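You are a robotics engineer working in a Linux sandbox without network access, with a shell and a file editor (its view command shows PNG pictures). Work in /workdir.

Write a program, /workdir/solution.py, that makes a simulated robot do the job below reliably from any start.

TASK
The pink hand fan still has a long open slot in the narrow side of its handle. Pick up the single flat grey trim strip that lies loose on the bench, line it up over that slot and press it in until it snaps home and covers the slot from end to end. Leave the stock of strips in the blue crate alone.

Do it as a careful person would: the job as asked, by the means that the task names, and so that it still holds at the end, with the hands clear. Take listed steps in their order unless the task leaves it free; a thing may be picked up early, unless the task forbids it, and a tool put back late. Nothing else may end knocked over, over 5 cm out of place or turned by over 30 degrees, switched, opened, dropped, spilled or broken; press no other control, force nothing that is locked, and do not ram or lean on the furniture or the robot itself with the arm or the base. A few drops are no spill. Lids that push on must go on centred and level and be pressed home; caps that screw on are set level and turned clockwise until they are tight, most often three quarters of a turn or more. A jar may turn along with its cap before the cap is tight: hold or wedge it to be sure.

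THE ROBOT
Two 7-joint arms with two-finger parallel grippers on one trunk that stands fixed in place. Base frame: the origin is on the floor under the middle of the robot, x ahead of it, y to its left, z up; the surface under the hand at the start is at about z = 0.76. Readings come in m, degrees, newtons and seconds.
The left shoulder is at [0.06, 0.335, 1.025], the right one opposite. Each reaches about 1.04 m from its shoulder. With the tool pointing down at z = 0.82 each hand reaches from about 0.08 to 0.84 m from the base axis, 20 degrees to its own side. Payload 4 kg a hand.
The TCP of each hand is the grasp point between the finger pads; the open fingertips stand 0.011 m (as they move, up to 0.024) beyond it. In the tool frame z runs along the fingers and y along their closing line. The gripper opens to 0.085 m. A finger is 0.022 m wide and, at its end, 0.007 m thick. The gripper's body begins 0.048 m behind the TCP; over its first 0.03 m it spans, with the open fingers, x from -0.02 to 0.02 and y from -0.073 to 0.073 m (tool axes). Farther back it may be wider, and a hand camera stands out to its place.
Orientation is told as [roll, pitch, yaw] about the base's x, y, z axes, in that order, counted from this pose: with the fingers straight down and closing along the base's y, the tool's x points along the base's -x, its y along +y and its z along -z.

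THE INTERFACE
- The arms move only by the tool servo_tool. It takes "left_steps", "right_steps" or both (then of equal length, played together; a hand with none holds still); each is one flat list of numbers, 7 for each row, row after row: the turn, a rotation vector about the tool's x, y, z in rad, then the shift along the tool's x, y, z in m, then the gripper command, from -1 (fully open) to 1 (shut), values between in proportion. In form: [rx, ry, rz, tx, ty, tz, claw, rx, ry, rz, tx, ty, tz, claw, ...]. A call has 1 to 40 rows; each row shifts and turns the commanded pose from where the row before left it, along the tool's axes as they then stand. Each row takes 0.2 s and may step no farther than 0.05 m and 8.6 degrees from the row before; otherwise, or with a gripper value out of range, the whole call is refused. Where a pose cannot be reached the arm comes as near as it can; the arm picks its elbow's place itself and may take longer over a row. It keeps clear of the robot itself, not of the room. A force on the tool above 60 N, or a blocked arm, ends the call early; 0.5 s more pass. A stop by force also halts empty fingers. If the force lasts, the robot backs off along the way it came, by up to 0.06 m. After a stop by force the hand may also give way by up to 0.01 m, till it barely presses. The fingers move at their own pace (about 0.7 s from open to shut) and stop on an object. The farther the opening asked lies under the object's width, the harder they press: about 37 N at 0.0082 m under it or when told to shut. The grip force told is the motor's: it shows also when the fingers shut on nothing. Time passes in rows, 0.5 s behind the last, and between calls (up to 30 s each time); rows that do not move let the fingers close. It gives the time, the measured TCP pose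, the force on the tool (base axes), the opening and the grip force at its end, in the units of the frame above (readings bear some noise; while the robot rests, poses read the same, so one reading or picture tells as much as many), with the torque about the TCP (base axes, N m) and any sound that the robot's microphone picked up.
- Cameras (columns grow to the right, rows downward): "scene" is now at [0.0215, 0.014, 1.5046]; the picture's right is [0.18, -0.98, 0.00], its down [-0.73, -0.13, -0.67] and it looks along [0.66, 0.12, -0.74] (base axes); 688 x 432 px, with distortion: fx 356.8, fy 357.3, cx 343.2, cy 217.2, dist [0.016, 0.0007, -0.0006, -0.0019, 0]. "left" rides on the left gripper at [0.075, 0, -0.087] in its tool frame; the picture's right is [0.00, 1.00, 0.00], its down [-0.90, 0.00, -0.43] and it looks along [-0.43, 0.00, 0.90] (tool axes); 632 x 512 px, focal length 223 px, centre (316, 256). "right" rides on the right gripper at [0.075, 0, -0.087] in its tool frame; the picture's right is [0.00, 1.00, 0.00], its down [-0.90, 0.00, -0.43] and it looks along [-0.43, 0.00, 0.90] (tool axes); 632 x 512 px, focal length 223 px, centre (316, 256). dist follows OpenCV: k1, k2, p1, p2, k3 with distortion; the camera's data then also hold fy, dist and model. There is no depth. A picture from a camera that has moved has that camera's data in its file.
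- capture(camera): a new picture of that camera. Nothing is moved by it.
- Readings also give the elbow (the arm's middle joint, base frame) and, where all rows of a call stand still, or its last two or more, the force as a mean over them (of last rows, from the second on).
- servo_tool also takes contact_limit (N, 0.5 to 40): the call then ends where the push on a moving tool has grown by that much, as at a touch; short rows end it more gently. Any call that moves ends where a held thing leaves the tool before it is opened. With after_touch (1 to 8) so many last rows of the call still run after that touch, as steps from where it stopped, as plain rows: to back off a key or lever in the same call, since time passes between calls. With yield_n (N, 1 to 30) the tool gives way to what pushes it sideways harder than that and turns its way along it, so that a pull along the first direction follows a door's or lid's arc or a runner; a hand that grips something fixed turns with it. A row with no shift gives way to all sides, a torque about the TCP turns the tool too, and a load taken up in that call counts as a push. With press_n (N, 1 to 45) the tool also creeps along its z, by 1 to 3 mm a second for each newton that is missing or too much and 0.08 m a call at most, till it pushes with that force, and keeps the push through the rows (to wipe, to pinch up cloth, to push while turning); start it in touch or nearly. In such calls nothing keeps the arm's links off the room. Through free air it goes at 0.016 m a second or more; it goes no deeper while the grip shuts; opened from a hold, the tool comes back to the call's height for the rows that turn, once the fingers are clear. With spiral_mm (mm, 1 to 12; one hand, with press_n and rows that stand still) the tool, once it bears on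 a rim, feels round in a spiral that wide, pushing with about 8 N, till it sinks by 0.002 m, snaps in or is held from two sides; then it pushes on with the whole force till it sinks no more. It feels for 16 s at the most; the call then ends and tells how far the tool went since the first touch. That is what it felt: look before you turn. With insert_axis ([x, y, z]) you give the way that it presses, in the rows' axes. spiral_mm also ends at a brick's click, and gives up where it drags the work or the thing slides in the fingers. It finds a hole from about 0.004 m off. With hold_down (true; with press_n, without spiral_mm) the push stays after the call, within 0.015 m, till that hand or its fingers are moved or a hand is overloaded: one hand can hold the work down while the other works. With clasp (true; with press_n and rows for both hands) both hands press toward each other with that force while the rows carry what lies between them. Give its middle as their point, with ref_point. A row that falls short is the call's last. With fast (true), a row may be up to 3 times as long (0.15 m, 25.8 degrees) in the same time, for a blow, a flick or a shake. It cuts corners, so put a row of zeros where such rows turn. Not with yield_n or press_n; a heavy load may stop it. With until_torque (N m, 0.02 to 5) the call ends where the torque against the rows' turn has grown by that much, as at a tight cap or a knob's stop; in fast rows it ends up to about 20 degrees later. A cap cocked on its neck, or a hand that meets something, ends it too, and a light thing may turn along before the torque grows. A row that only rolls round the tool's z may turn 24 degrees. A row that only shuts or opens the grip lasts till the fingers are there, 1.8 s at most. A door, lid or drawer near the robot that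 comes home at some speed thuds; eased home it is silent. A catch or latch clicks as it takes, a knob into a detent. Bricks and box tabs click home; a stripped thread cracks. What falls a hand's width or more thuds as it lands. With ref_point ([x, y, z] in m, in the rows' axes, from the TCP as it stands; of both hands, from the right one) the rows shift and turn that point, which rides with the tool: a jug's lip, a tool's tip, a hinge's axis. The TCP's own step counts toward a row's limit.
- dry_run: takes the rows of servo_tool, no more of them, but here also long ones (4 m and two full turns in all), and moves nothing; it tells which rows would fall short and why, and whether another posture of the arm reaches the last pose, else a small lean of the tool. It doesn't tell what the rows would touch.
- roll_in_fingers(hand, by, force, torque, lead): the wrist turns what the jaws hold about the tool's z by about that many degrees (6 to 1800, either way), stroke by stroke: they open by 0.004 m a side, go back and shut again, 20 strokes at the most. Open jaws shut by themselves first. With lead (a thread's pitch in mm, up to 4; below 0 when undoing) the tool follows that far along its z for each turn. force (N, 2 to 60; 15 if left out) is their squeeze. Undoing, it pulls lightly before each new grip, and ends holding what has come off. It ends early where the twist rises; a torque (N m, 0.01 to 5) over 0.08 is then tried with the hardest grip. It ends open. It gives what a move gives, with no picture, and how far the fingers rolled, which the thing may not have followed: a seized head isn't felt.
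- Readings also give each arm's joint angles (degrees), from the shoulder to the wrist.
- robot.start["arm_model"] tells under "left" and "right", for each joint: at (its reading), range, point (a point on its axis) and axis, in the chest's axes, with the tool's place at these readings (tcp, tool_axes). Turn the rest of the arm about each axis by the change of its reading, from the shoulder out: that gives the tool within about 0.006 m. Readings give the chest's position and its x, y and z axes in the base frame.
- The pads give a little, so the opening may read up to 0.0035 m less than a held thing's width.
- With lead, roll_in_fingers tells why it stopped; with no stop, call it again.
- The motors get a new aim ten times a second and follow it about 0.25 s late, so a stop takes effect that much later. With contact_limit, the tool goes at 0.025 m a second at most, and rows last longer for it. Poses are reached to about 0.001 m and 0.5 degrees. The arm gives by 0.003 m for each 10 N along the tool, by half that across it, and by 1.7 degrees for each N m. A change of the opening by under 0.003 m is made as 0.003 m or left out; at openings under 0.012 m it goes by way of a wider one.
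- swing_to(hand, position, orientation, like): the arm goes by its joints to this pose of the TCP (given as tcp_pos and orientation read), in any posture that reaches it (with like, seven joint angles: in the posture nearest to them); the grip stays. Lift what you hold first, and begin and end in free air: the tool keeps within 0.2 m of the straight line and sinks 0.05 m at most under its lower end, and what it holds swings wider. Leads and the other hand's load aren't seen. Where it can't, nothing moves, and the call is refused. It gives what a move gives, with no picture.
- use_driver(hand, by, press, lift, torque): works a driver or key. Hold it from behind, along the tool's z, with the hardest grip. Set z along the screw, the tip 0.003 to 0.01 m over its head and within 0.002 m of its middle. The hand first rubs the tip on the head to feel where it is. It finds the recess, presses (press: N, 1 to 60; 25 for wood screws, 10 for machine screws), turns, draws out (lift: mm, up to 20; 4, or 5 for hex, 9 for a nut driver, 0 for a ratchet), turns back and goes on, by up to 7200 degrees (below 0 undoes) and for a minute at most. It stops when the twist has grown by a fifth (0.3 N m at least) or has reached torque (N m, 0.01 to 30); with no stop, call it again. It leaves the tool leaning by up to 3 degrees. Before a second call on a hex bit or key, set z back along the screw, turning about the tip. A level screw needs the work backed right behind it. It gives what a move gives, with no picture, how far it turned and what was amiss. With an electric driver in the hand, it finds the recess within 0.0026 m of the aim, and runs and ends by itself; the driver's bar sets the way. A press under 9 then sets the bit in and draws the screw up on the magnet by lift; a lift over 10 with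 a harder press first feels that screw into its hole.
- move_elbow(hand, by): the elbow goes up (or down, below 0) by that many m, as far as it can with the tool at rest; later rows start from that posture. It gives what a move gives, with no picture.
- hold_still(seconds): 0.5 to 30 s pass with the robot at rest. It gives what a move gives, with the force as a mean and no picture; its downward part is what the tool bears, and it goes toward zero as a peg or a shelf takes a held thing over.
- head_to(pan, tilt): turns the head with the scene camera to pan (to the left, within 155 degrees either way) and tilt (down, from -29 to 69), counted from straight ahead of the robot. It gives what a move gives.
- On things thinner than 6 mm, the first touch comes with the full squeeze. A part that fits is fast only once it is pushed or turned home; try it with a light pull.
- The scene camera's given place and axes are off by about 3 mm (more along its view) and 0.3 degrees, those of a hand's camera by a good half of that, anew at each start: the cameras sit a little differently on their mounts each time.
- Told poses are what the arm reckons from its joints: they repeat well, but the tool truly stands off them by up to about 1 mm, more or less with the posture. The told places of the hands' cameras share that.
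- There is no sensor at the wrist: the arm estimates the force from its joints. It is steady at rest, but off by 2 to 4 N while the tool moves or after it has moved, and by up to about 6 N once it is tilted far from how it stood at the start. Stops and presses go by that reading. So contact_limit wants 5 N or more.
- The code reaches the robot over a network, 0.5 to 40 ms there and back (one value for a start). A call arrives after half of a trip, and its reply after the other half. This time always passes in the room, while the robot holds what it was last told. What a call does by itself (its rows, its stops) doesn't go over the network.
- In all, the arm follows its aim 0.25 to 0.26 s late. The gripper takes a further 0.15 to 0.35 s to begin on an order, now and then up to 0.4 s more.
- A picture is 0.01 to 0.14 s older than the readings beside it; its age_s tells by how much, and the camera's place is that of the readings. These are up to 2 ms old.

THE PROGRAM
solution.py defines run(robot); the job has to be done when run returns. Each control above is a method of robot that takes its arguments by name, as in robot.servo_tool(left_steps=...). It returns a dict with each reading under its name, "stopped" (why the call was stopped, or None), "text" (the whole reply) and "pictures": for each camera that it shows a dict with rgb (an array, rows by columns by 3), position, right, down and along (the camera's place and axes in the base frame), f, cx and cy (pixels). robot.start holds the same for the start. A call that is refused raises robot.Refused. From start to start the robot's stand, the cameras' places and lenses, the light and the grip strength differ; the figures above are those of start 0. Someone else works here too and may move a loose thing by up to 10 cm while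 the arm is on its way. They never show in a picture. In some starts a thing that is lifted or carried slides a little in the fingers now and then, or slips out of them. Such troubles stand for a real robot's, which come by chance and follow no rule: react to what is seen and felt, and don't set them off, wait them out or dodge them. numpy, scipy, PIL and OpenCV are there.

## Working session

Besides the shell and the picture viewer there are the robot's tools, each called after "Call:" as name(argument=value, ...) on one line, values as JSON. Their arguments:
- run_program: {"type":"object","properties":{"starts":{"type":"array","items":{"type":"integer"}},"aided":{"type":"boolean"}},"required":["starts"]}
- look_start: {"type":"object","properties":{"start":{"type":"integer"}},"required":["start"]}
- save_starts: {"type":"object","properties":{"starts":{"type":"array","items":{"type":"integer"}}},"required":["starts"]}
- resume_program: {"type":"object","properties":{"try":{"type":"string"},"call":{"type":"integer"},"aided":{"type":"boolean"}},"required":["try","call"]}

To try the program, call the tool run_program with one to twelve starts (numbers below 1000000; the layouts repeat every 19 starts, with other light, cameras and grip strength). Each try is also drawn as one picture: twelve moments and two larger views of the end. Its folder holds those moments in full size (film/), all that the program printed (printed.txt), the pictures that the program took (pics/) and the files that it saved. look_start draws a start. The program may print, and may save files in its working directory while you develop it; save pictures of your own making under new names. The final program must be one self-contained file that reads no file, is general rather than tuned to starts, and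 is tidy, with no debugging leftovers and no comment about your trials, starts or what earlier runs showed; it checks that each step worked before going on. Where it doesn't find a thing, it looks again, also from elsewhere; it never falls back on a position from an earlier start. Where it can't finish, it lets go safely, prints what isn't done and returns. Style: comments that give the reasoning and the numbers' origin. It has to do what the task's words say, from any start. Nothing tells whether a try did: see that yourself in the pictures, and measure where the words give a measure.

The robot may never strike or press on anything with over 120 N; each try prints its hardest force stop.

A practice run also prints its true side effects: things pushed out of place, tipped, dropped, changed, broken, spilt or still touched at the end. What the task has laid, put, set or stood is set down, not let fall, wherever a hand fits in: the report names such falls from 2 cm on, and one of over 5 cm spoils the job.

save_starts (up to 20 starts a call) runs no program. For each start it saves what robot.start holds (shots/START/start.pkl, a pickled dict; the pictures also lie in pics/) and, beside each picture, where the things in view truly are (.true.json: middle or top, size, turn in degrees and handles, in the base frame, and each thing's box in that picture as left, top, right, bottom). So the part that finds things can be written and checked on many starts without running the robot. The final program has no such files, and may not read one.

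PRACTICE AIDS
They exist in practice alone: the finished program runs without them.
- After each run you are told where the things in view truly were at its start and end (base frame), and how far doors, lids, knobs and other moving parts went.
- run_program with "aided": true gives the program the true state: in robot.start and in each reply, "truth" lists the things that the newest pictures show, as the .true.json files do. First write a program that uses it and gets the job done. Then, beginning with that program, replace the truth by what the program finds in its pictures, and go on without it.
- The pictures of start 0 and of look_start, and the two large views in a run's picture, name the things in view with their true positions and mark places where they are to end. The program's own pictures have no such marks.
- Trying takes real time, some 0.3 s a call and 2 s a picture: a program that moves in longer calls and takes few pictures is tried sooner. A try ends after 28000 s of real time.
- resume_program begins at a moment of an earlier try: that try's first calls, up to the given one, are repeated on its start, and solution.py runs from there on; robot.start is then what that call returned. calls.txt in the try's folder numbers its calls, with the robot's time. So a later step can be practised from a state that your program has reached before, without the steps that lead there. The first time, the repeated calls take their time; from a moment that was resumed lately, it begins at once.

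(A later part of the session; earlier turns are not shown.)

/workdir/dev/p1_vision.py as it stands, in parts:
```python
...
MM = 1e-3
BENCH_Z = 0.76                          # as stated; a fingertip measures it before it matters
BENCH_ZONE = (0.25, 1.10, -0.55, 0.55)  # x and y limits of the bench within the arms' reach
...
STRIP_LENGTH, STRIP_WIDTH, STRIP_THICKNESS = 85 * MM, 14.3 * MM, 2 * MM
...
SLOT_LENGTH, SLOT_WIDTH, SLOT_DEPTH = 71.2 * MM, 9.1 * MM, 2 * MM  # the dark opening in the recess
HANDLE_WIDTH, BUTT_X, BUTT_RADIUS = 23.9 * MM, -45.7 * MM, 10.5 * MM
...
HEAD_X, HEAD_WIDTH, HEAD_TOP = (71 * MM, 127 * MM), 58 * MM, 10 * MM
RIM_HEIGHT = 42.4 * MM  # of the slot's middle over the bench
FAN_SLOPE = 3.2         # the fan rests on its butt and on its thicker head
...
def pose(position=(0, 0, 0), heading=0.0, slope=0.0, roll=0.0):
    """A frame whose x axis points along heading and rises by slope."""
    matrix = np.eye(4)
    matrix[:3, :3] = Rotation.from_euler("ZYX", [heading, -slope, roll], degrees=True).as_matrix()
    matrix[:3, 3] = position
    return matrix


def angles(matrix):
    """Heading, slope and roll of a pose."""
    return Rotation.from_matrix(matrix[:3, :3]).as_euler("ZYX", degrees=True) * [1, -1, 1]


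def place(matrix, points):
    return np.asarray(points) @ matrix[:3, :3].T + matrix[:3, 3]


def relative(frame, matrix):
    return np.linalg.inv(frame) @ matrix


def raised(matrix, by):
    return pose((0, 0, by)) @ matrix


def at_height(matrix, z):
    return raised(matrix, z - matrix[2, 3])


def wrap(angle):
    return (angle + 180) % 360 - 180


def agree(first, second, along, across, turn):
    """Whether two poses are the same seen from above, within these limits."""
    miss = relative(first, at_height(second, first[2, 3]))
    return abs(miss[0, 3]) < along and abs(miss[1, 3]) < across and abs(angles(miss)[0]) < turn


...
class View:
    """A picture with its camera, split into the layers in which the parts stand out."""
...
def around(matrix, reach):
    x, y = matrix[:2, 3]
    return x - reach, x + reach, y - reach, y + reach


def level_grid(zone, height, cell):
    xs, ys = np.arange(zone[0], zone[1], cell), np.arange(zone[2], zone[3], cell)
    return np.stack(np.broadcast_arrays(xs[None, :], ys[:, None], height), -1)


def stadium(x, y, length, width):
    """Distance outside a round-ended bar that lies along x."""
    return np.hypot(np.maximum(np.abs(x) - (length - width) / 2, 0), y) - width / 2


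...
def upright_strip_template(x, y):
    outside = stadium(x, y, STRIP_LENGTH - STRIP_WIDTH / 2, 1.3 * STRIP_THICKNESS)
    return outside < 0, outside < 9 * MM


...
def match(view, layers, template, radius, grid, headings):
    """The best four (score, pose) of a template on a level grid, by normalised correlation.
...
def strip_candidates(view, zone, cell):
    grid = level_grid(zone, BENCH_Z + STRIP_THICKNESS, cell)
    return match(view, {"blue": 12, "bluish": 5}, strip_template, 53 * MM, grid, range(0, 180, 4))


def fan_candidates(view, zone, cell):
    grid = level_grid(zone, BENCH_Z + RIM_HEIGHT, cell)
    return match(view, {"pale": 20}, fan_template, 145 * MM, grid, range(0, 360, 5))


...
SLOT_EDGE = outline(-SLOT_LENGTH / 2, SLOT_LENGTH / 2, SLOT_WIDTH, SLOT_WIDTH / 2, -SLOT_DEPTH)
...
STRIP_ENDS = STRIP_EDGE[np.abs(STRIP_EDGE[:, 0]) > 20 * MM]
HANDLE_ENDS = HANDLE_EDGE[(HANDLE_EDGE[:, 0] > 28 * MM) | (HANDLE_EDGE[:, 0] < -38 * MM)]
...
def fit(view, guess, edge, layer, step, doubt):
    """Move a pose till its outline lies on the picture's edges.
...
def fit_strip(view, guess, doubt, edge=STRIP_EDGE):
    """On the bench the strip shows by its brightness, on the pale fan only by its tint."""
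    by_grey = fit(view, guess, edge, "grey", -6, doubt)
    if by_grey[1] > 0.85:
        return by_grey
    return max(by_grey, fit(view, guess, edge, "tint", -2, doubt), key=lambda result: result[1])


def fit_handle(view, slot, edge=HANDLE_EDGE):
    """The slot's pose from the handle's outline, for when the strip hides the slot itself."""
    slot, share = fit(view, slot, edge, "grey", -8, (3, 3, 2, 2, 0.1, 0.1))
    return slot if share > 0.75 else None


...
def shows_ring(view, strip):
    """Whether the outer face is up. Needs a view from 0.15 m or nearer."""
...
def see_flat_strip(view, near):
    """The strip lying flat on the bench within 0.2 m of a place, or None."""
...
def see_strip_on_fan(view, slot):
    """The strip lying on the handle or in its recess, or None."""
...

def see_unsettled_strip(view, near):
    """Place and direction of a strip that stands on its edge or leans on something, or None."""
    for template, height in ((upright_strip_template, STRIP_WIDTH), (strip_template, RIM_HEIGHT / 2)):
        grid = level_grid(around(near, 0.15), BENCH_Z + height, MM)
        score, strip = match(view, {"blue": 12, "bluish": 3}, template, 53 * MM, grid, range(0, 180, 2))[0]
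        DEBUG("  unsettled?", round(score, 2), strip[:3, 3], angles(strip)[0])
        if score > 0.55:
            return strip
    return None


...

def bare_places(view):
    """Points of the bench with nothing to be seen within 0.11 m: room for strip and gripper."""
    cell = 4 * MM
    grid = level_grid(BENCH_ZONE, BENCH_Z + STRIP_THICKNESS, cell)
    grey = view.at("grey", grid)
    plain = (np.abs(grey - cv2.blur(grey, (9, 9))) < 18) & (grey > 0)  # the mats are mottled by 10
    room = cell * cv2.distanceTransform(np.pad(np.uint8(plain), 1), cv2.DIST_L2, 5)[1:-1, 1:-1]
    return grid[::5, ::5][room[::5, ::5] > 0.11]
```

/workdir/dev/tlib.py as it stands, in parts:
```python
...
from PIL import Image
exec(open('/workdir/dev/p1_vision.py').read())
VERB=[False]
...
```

```bash
cd /workdir; cat > dev/p2_arm.py <<'EOF'


# ------------------------------------------------------------------------------------------ arm

# Hand frame: the back corner of the nearly shut fingertips, half a finger's width behind the TCP
# and 24 mm beyond it; z runs up the fingers and x toward the camera. With a slope the hand leans
# back. That corner is then its lowest part, fit to pinch a thin thing off the bench, and at a
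# slope of 30 to 40 the camera stands straight over it.
HAND_IN_TOOL = pose((-11 * MM, 0, 24 * MM), roll=180)
TOOL_IN_HAND = np.linalg.inv(HAND_IN_TOOL)
FULL_OPENING = 85 * MM
# The gripper from its tips upward: z, its back and front x, and how far it stands out beside the
# opening. From the stated sizes, and from the hand camera's picture for the fingers' linkage.
GRIPPER_SHAPE = MM * np.array([(0, -2, 24, 7), (10, -2, 24, 12), (38, -2, 24, 13),
                               (42, -2, 24, 30), (60, -2, 24, 45), (72, -30, 52, 55),
                               (110, -30, 52, 62)])


class Setback(Exception):
    """A step did not work out; the job goes on with a fresh look."""


class Unfinished(Exception):
    """The job cannot be done."""


def clears_fan(slot, hand, opening):
    """Whether the gripper keeps clear of the fan, which stands on its narrow side and may topple."""
    z, back, front, beside = np.linspace(GRIPPER_SHAPE[:-1], GRIPPER_SHAPE[1:], 6).reshape(-1, 4).T
    x = np.linspace(back, front, 7)[:, None]
    y = np.linspace(-1, 1, 13)[:, None] * (opening / 2 + beside)
    points = np.stack(np.broadcast_arrays(x, y, z), -1).reshape(-1, 3)
    x, y, z = place(relative(slot, hand), points).T
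    margin = 6 * MM  # covers the errors of camera and arm, and the button on the handle's side
    return not any(((x > start - margin) & (x < HEAD_X[1] + margin)
                    & (np.abs(y) < width / 2 + margin) & (z < top + margin)).any()
                   for start, width, top in ((BUTT_X, HANDLE_WIDTH, 0),
                                             (HEAD_X[0], HEAD_WIDTH, HEAD_TOP)))


class Arm:
    """One arm, moved by poses of its hand frame."""

    def __init__(self, job, side):
        self.job, self.side = job, side
        self.sign = 1 if side == "left" else -1
        self.opening = FULL_OPENING
        model = job.readings["arm_model"][side]
        shoulder, elbow, wrist = (np.array(model["point"][joint]) for joint in (1, 3, 5))
        self.shoulder = shoulder + job.readings["chest position"]
        self.span = np.linalg.norm(elbow - shoulder) + np.linalg.norm(wrist - elbow)
        self.hand_length = np.linalg.norm(np.array(model["tcp"]) - wrist)

    def reading(self, name):
        return np.array(self.job.readings[f"{self.side}_{name}"], float)

    def hand(self):
        roll, pitch, heading = self.reading("orientation")
        tool = pose(self.reading("tcp_pos"), heading, -pitch, roll) @ pose(slope=180)
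        return tool @ HAND_IN_TOOL

    def holds_strip(self):
        return self.opening < STRIP_WIDTH and abs(self.reading("grip_width") - STRIP_WIDTH) < 3 * MM

    def bearing(self, point):
        x, y = point[:2] - self.shoulder[:2]
        return np.degrees(np.arctan2(y, x))

    def reaches(self, hand):
        """With the elbow still bent, and the wrist, which bends by 117 at most, not turned back."""
        wrist = place(hand @ TOOL_IN_HAND, (0, 0, -self.hand_length))
        return (np.linalg.norm(wrist - self.shoulder) < self.span - 0.02
                and abs(wrap(angles(hand)[0] - self.bearing(wrist))) < 125)

    def is_at(self, target, along, across, up, turn):
        level = pose(target[:3, 3], angles(target)[0])
        return (agree(level, self.hand(), along, across, turn)
                and abs(self.hand()[2, 3] - target[2, 3]) < up)

    def rows(self, waypoints, step):
        """Rows that change place, heading and lean evenly, by step and 8 degrees at most."""
        def coordinates(hand):
            # Headings are counted round the way to the bench's middle, so as never to turn back.
            heading, lean, roll = angles(hand)
            return np.r_[hand[:3, 3], wrap(heading + 25 * self.sign) - 25 * self.sign, lean, roll]

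        rows, here = [], self.hand()
        for target in waypoints:
            start, end = coordinates(here), coordinates(target)
            turn = np.abs(end - start)[3:].sum()
            count = int(max(np.linalg.norm((end - start)[:3]) / step, turn / 8)) + 1
            for along in np.linspace(start, end, count + 1)[1:]:
                there = pose(along[:3], *along[3:])
                change = relative(here @ TOOL_IN_HAND, there @ TOOL_IN_HAND)
                rows.append([*Rotation.from_matrix(change[:3, :3]).as_rotvec(), *change[:3, 3],
                             1 - 2 * self.opening / FULL_OPENING])
                here = there
        return rows

    def move(self, *waypoints, step=0.04, **limits):
        """Move the hand; gives the reason if it was stopped on the way."""
        rows = self.rows(waypoints, step)
        for first in range(0, len(rows), 40):
            steps = [float(value) for row in rows[first:first + 40] for value in row]
            reply = self.job.call("servo_tool", **{f"{self.side}_steps": steps}, **limits)
            if reply["stopped"]:
                DEBUG("  stopped:", reply["stopped"][:100], self.hand()[:3, 3])
                return reply["stopped"]
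        return None

    def go(self, *waypoints, step=0.04):
        """A move through free air, which has to arrive."""
        stopped = self.move(*waypoints, step=step)
        if stopped or not self.is_at(waypoints[-1], 6 * MM, 6 * MM, 6 * MM, 4):
            raise Setback(stopped or f"the {self.side} arm fell short")

    def rise(self, z):
        if self.hand()[2, 3] < z - 3 * MM:
            self.go(at_height(self.hand(), z), step=0.02)

    def fingers(self, opening):
        self.opening = opening
        self.go(self.hand())

    def park(self):
        """Beside the bench's middle, out of the other arm's way and the head camera's view."""
        self.move(at_height(self.hand(), max(self.hand()[2, 3], BENCH_Z + 0.14)),
                  pose((0.40, 0.42 * self.sign, 1.03), -100 * self.sign))

    def look(self):
        return View(self.job.call("capture", camera=self.side)["pictures"][self.side])

    def touch_down(self, depth):
        """Lower the hand till it bears on something; gives its height there.

        The force estimate is noisy enough to stop a free move, so a touch counts only once a
        further try gets no deeper.
        """
        floor = self.hand()[2, 3] - depth
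        for _ in range(5):
            before = self.hand()[2, 3]
            if not self.move(at_height(self.hand(), floor), step=MM, contact_limit=5):
                break
            if before - self.hand()[2, 3] < 0.6 * MM:
                return self.hand()[2, 3]
        raise Setback("the fingers felt nothing where they should have touched")

    def land(self, target):
        """Come down on a pose more exactly than one move does.

        Friction leaves the hand up to 1 mm short, and small corrections do not move it at all.
        But the shortfall repeats, so the hand comes in again the same way with a better aim.
        """
        for gain in (1, 0.7, 0.5, 0.5, 0.5, 0.5):
            miss = relative(self.hand(), target)
            aim = self.hand() @ pose(gain * miss[:3, 3], *(gain * angles(miss)))
            run_up = place(pose(heading=angles(aim)[0]), (-2 * MM, 2.5 * MM, 4 * MM))
            self.go(pose(run_up) @ aim, aim)
            DEBUG("  landed", (relative(pose(target[:3, 3], angles(target)[0]), self.hand())[:3, 3] * 1e3).round(2), round(angles(self.hand())[0] - angles(target)[0], 2))
            if self.is_at(target, 0.6 * MM, 0.4 * MM, 0.6 * MM, 0.3):
                return
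EOF
cat > dev/p3_job.py <<'EOF'


# ------------------------------------------------------------------------------------------ job

ROUNDS = 12
LEANS = (32, 38, 26, 44, 20, 50, 14)  # best first: camera over the strip; more lean, more reach
CARRY_HEIGHT = 65 * MM                # over the bench; the fan's head is 52 mm high
PEER_HEIGHT = 100 * MM                # the camera then takes in 0.3 m to each side
STRADDLE_OPENING = 23 * MM            # 4 mm spare on each side of the strip
PINCH_OPENING = 8.5 * MM              # about 25 N: firm, yet short of the full squeeze
TIP_CLEARANCE = 0.5 * MM              # the fingertips close this far over what the strip lies on
RELEASE_GAP = 2.5 * MM                # any nearer, a strip that tilts in the grip drags the fan
MOST_PUSH = 35                        # newtons; push fits need 30 at the most

# A hold is the hand's pose in the strip's frame. For seating, the strip is pinched at its middle.
# To be moved or turned over it is pinched near an end, with the hand leaning far back from it.
MIDDLE_HOLDS = [pose((0, 0, -STRIP_THICKNESS), turn, lean) for lean in LEANS for turn in (0, 180)]
END_HOLDS = [pose(heading=turn) @ pose((-34 * MM, 0, -STRIP_THICKNESS), slope=50)
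             for turn in (0, 180)]


class Job:
    def __init__(self, robot):
        self.robot, self.readings = robot, dict(robot.start)
        self.arm, self.idle_arm = Arm(self, "left"), Arm(self, "right")
        self.bench = BENCH_Z           # as the fingertips last felt it
        self.bare = np.zeros((0, 3))   # where the strip could be laid down
        self.slot = self.strip = None  # their poses as last seen
        self.lie = None                # how the strip lay then
        self.grip = None               # the strip's pose in the hand frame while it is held
        self.snapped = False

    def call(self, control, **arguments):
        reply = getattr(self.robot, control)(**arguments)
        DEBUG(*NOTES(control, reply))
        self.readings.update(reply)
        self.snapped |= "snap" in str(reply.get("heard"))
        return reply

    def choose(self, ways):
        """The first way, a list of hand poses, that an arm reaches; that arm takes over."""
        for arm in (self.arm, self.idle_arm):
            for way in ways:
                if all(arm.reaches(hand) for hand in way):
                    if arm is not self.arm:
                        self.arm.park()
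                        self.arm, self.idle_arm = arm, self.arm
                    return way
        return None

    # Finding things

    def survey(self, pan):
        """A picture of the whole bench from the head, with the arms out of the way."""
        self.arm.park()
        self.idle_arm.park()
        self.call("head_to", pan=pan, tilt=45)
        return View(self.call("capture", camera="scene")["pictures"]["scene"])

    def places_to_look(self, near, candidates):
        """Where a thing should be; then wherever the head, turned anew, sees something like it."""
        yield near
        for pan in (0, 20, -20):
            for score, guess in candidates(self.survey(pan), BENCH_ZONE, 3 * MM)[:3]:
                if score > 0.55:
                    yield guess

    def peer_at(self, near):
        """Views of a place from above and from both sides, as the fingers hide some of each."""
        for sideways in (0, 0.07, -0.07):
            self.arm.rise(self.bench + PEER_HEIGHT)
            way = self.choose([
                [pose((*near[:2, 3], self.bench + PEER_HEIGHT), arm.bearing(near[:3, 3]))
                 @ pose((-0.06, sideways, 0), slope=lean)]
                for arm in (self.arm, self.idle_arm) for lean in (32, 44, 56)])
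            if way:
                self.arm.opening = FULL_OPENING
                self.arm.go(*way)
                yield self.arm.look()

    def find_fan(self):
        for near in self.places_to_look(self.slot, fan_candidates):
            for view in self.peer_at(near):
                slot = see_slot(view, near, may_be_covered=True)
                if slot is not None:
                    self.slot = slot
                    return
        raise Unfinished("the fan is nowhere to be seen")

    def see_strip(self, view, near, lie):
        return see_flat_strip(view, near) if lie == "flat" else see_strip_on_fan(view, self.slot)

    def find_strip(self):
        for near in self.places_to_look(self.strip, strip_candidates):
            views = []
            for view in self.peer_at(near):
                views.append(view)
                for self.lie in ("flat", "on the fan"):
                    self.strip = self.see_strip(view, near, self.lie)
                    if self.strip is not None:
                        return
            self.lie, self.strip = "unsettled", see_unsettled_strip(views, near)
            if self.strip is not None:
                return
        raise Unfinished("the strip is nowhere to be seen")

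    # Picking up and laying down

    def choose_hold(self, holds, goals=()):
        """The first hold that can be taken where the strip lies and brought to the goal frames."""
        way = self.choose([
            [raised(frame @ hold, lift)
             for frame in (self.strip, *goals) for lift in (0, CARRY_HEIGHT)]
            for hold in holds
            if self.lie == "on the fan"
            or clears_fan(self.slot, self.strip @ hold, STRADDLE_OPENING)])
        DEBUG("hold", self.arm.side, way and angles(relative(self.strip, way[0])))
        return None if way is None else relative(self.strip, way[0])

    def check_unmoved(self):
        """Look again, as someone may have moved strip or fan while the arm was on its way."""
        view = self.arm.look()
        slot = see_slot(view, self.slot)
        if slot is not None and not agree(self.slot, slot, 10 * MM, 10 * MM, 6):
            raise Setback("the fan has been moved")
        strip = self.see_strip(view, self.strip, self.lie)
        if strip is None or not agree(self.strip, strip, 10 * MM, 10 * MM, 6):
            raise Setback("the strip is no longer where it lay")
        self.strip = strip
        return view

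    def approach(self, hold):
        """Bring the fingers just over the strip; gives whether its outer face is up."""
        self.arm.rise(self.bench + CARRY_HEIGHT)
        self.arm.opening = FULL_OPENING
        self.arm.go(raised(self.strip @ hold, CARRY_HEIGHT))
        self.check_unmoved()
        self.arm.fingers(STRADDLE_OPENING)  # first, since open fingers might brush the fan
        self.arm.go(raised(self.strip @ hold, 14 * MM), step=0.02)
        return shows_ring(self.check_unmoved(), self.strip)

    def over_rim(self, hand, gap):
        """A hand pose found by sight, set so high that a strip in it is gap above the rim.

        The height comes from the touch on the bench, since the camera's is off by millimetres.
        """
        rim = at_height(self.slot, self.bench + RIM_HEIGHT)
        return rim @ at_height(relative(self.slot, hand), gap + TIP_CLEARANCE)

    def pinch(self, hold):
        arm, bench = self.arm, self.bench
        if self.lie == "on the fan":  # no touch here: it would roll the handle by its shoulders
            arm.land(self.over_rim(self.strip @ hold, 0))
        else:
            arm.go(raised(self.strip @ hold, 12 * MM))
            bench = arm.touch_down(25 * MM)
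            arm.go(raised(arm.hand(), TIP_CLEARANCE))
        self.grip = np.linalg.inv(hold)
        arm.fingers(PINCH_OPENING)
        arm.go(raised(arm.hand(), 10 * MM), step=4 * MM)
        DEBUG("  pinched", arm.reading("grip_width"), arm.reading("grasp_force"), "bench", bench)
        if not arm.holds_strip():
            raise Setback("the fingers missed the strip")
        self.bench = bench

    def lay_down(self, turn_over=False):
        """Lay the held strip on a bare place, crosswise, where it can be taken from either end.

        To turn it over, the hand tilts it up on its far end and past the vertical.
        """
        arm, hold = self.arm, np.linalg.inv(self.grip)
        from_far_end = pose((-STRIP_LENGTH / 2 - abs(hold[0, 3]), 0, -STRIP_THICKNESS),
                            slope=angles(hold)[1])
        for point in sorted(self.bare, key=lambda point: np.linalg.norm(point - arm.hand()[:3, 3])):
            foot = pose((*point[:2], self.bench + 10 * MM), arm.bearing(point) - 90 * arm.sign)
            way = [foot @ pose(slope=-tilt) @ from_far_end
                   for tilt in (range(0, 106, 15) if turn_over else [0])]
            either_end = [raised(foot @ other, CARRY_HEIGHT) for other in MIDDLE_HOLDS[:2]]
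            if (np.linalg.norm((foot - self.slot)[:2, 3]) > 0.2
                    and all(arm.reaches(hand) for hand in way + either_end)):
                break
        else:
            raise Unfinished("there is no room to lay the strip down")
        DEBUG("lay down", turn_over, foot[:3, 3])
        arm.rise(self.bench + CARRY_HEIGHT)
        arm.go(at_height(way[0], self.bench + CARRY_HEIGHT), *way, step=0.02)
        if turn_over:
            arm.go(raised(arm.hand(), -7 * MM))
        else:
            arm.touch_down(20 * MM)
        arm.fingers(40 * MM)
        self.strip, self.grip = foot, None

    def let_go(self):
        """Empty the hand, wherever a step has left off."""
        if self.grip is not None:
            self.strip = self.arm.hand() @ self.grip  # if it has slipped, it lies near here
            if self.arm.holds_strip():
                self.lay_down()
            self.grip = None

    def rake(self):
        """Sweep the shut fingertips across the strip: that lays it flat and moves it off the fan."""
        strip = pose((*self.strip[:2, 3], self.bench), angles(self.strip)[0])
        toward_fan = np.sign(relative(strip, self.slot)[1, 3])
        strokes = [[strip @ pose((along * MM, side * across * MM, 0), turn, lean)
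                    for across in (22, 0, -20, -40)]
                   for side in (toward_fan, -toward_fan) for along in (0, -30, 30)
                   for lean in LEANS for turn in (0, 180)]
        stroke = self.choose([stroke for stroke in strokes
                              if all(clears_fan(self.slot, hand, 0) for hand in stroke)])
        if stroke is None:
            raise Unfinished("no hand can get at the strip without upsetting the fan")
        DEBUG("rake", relative(strip, stroke[0])[:3, 3], angles(stroke[0]))
        arm = self.arm
        arm.rise(self.bench + CARRY_HEIGHT)
        arm.go(raised(stroke[0], CARRY_HEIGHT))
        arm.fingers(0)
        arm.go(raised(stroke[0], 20 * MM), step=0.02)
        height = arm.touch_down(30 * MM) + TIP_CLEARANCE
        arm.move(at_height(arm.hand(), height), at_height(stroke[-1], height), step=5 * MM,
                 contact_limit=8)

    # Seating

    def measure_grip(self, view, tilt_doubt):
        """Where the strip sits in the fingers; it may have slid there since the last look."""
        strip, share = fit_strip(view, self.arm.hand() @ self.grip, (8, 3, 3, 1, tilt_doubt, 0.2),
                                 STRIP_ENDS)
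        if share < 0.6 or not self.arm.holds_strip():
            raise Setback("the strip does not sit right in the fingers")
        self.grip = relative(self.arm.hand(), strip)
        DEBUG("  grip", np.linalg.inv(self.grip)[:3, 3] * 1e3, angles(np.linalg.inv(self.grip)))

    def seat(self):
        """Line the held strip up over the slot and let it drop in."""
        arm = self.arm

        def lined_up():
            return self.slot @ np.linalg.inv(self.grip)

        # A halt behind the fan, where the strip shows against the bench and the slot is in view.
        above = at_height(lined_up(), self.bench + CARRY_HEIGHT)
        arm.rise(self.bench + CARRY_HEIGHT)
        arm.go(pose(place(pose(heading=angles(above)[0]), (-0.11, 0, 0))) @ above, step=0.02)
        view = arm.look()
        self.measure_grip(view, tilt_doubt=1.5)
        slot = see_slot(view, self.slot)
        if slot is None or not agree(self.slot, slot, 10 * MM, 10 * MM, 6):
            raise Setback("the fan is no longer where it lay")

        arm.go(at_height(lined_up(), self.bench + CARRY_HEIGHT), self.over_rim(lined_up(), 8 * MM),
               step=0.02)
        for _ in range(6):
            view = arm.look()
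            slot = fit_handle(view, self.slot, HANDLE_ENDS)
            if slot is None:
                raise Setback("the fan is not under the strip")
            self.slot = slot
            self.measure_grip(view, tilt_doubt=0.1)
            target = self.over_rim(lined_up(), RELEASE_GAP)
            DEBUG("  off", (relative(pose(target[:3, 3], angles(target)[0]), arm.hand())[:3, 3] * 1e3).round(2), round(angles(arm.hand())[0] - angles(target)[0], 2))
            # Half of what the bevel of the recess still guides in.
            if arm.is_at(target, 0.9 * MM, 0.7 * MM, MM, 0.5):
                break
            arm.land(target)
        else:
            raise Setback("the strip could not be lined up")
        arm.fingers(20 * MM)
        self.strip, self.grip = self.slot, None
        arm.go(raised(arm.hand(), 12 * MM), step=4 * MM)

    def covers_slot(self):
        """Whether the strip lies over the slot from end to end, seen from just above it."""
        self.arm.fingers(60 * MM)
        view = self.arm.look()
        slot = fit_handle(view, self.slot)
        strip = None if slot is None else see_strip_on_fan(view, slot)
        DEBUG("  covers", strip is not None and ((relative(slot, strip)[:3, 3] * 1e3).round(2), angles(relative(slot, strip)).round(2)))
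        return strip is not None and agree(slot, strip, 2.5 * MM, 2 * MM, 2)

    def press(self):
        """Push on the strip's middle with shut fingertips, ever harder, till it snaps."""
        arm = self.arm
        arm.fingers(0)
        unloaded = arm.reading("wrist_force")
        arm.touch_down(20 * MM)
        pushed = np.zeros(3)
        for _ in range(14):
            force = arm.reading("wrist_force") - unloaded
            DEBUG("  press", force, arm.hand()[:3, 3], round((arm.hand()[2, 3] - self.bench) * 1e3, 1))
            if self.snapped or force[2] > MOST_PUSH:
                break
            # The arm gives, so 4 mm add about 4 N. It gives aslant, too; yielding to the sideways
            # force keeps that from tipping the fan.
            shift = np.r_[0.2 * force[:2], -4] * MM
            pushed += shift
            if arm.move(pose(shift) @ arm.hand(), step=MM):
                break
        relaxed = pose(-pushed) @ arm.hand()
        arm.move(relaxed, raised(relaxed, 15 * MM), step=4 * MM)

    # The whole

    def advance(self):
        """One round: see how things lie, and take the strip as far as it can be taken from there."""
        self.let_go()
        self.find_fan()
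        self.find_strip()
        DEBUG("found", self.lie, self.strip[:3, 3], angles(self.strip), "slot", self.slot[:3, 3], angles(self.slot))
        if self.lie != "unsettled":
            hold = self.choose_hold(MIDDLE_HOLDS, [self.slot])
            if hold is not None and self.approach(hold):
                self.pinch(hold)
                self.seat()
                if not self.covers_slot():
                    raise Setback("the strip lies askew on the slot")
                self.press()
                if not self.snapped:
                    raise Setback("the strip did not snap in")
                return
            hold = self.choose_hold(END_HOLDS)
            if hold is not None:
                face_up = self.approach(hold)
                self.pinch(hold)
                self.lay_down(turn_over=not face_up)
                return
        self.rake()

    def work(self):
        view = self.survey(pan=0)
        self.slot = fan_candidates(view, BENCH_ZONE, 3 * MM)[0][1]
        self.strip = strip_candidates(view, BENCH_ZONE, 3 * MM)[0][1]
        self.bare = bare_places(view)
        for _ in range(ROUNDS):
            try:
                self.advance()
            except Setback as setback:
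                print("Looking again:", setback)
            if self.snapped:
                return
        raise Unfinished(f"it did not snap in within {ROUNDS} rounds")


def run(robot):
    job = Job(robot)
    try:
        job.work()
        if job.covers_slot():
            print("Done: the strip has snapped home and covers the slot.")
        else:
            print("The strip has snapped in, but it is not seen to cover the slot.")
    except (Unfinished, Setback, robot.Refused) as reason:
        print("Not done: the strip is not pressed into the slot, because", reason)
    try:
        job.let_go()
    except (Unfinished, Setback, robot.Refused):
        job.arm.move(at_height(job.arm.hand(), job.bench), step=5 * MM, contact_limit=5)
        job.arm.opening = STRADDLE_OPENING
        job.arm.move(job.arm.hand())
    job.arm.park()
EOF
python3 - <<'EOF'
import re
p='/workdir/dev/p1_vision.py'; s=open(p).read()
s=s.replace('''    outside = stadium(x, y, STRIP_LENGTH - STRIP_WIDTH / 2, 1.3 * STRIP_THICKNESS)
    return outside < 0, outside < 9 * MM
''','''    """Compared well past its ends, so that the longer edges of other things score less."""
    outside = stadium(x, y, STRIP_LENGTH - STRIP_WIDTH / 2, 1.3 * STRIP_THICKNESS)
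    return outside < 0, stadium(x, y, STRIP_LENGTH + 50 * MM, 20 * MM) < 0
''')
a=s.index('def see_unsettled_strip'); b=s.index('def bare_places')
s=s[:a]+'''def see_unsettled_strip(views, near):
    """Place and direction of a strip that stands on its edge or leans on something, or None."""
    score, strip = max(
        (match(view, {"blue": 12, "bluish": 3}, template, 68 * MM,
               level_grid(around(near, 0.14), BENCH_Z + height, MM), range(0, 180, 2))[0]
         for view in views
         for template, height in ((upright_strip_template, STRIP_WIDTH),
                                  (strip_template, RIM_HEIGHT / 2))),
        key=lambda candidate: candidate[0], default=(0, None))
    DEBUG("  unsettled?", round(score, 2), strip[:3, 3], angles(strip)[0])
    return strip if score > 0.58 else None


def see_slot(view, near, may_be_covered=False):
    """The slot's pose if the fan is within 0.25 m of a place, or None."""
    for score, fan in fan_candidates(view, around(near, 0.25), 2 * MM)[:2]:
        DEBUG("  fan?", round(score, 2), fan[:3, 3], angles(fan)[0])
        if score > 0.5:
            grid = level_grid(around(fan, 60 * MM), fan[2, 3] - SLOT_DEPTH, MM)
            headings = angles(fan)[0] + np.linspace(-5, 5, 9)
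            guess = match(view, {"grey": 10}, slot_template, 43 * MM, grid, headings)[0][1]
            slot, share = fit(view, guess @ pose((0, 0, SLOT_DEPTH), slope=FAN_SLOPE),
                              SLOT_EDGE, "grey", 8, (5, 5, 5, 4, 0.2, 0.2))
            if share > 0.75:
                return slot
            if may_be_covered:
                return fit_handle(view, fan @ pose(slope=FAN_SLOPE))
    return None


'''+s[b:]
s=s.replace('(3, 3, 2, 2, 0.1, 0.1))','(6, 6, 3, 3, 0.1, 0.1))')
open(p,'w').write(s)
EOF
cat > dev/debug.py <<'EOF'


def DEBUG(*a):
    if a:
        with np.printoptions(precision=4, suppress=True, linewidth=200):
            print(*a)


CALLS = [0]


def NOTES(control, reply):
    CALLS[0] += 1
    out = []
    if reply.get("heard"):
        out += ["  HEARD", reply["heard"], reply.get("t")]
    if control == "capture":
        out += [f" [{CALLS[0]}] picture"]
        for t in reply.get("truth") or []:
            if t["name"] in ("trim strip", "screwless hand fan"):
                out += ["| TRUE", t["name"][-5:], t["centre"], t["yaw"], t["tilt"], t["foot_top_z"]]
    return out
EOF
cat > dev/build.py <<'EOF'
"""build.py [final] [extra files]: writes solution.py"""
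import sys
parts = [open(f'/workdir/dev/{n}.py').read() for n in ('p1_vision', 'p2_arm', 'p3_job')]
if sys.argv[1:] == ['final']:
    text = ''.join(l for l in ''.join(parts).splitlines(True) if not l.lstrip().startswith('DEBUG('))
else:
    text = parts[0] + open('/workdir/dev/debug.py').read() + parts[1] + parts[2] + ''.join(open(f).read() for f in sys.argv[1:])
compile(text, 'solution.py', 'exec')
open('/workdir/solution.py', 'w').write(text)
print(len(text.splitlines()), 'lines')
EOF
python3 dev/build.py && python3 - <<'EOF'
exec(open('/workdir/solution.py').read())
o=[10,-25,70]
R=Rotation.from_euler("xyz", o, degrees=True).as_matrix() * [-1, 1, -1]
print(np.abs(R-(pose((0,0,0),o[2],-o[1],o[0])@pose(slope=180))[:3,:3]).max(), HAND_IN_TOOL.round(4))
EOF
```

```text
917 lines
1.6653345369377348e-16 [[ 1.     0.     0.    -0.011]
 [ 0.    -1.    -0.     0.   ]
 [ 0.     0.    -1.     0.024]
 [ 0.     0.     0.     1.   ]]
```

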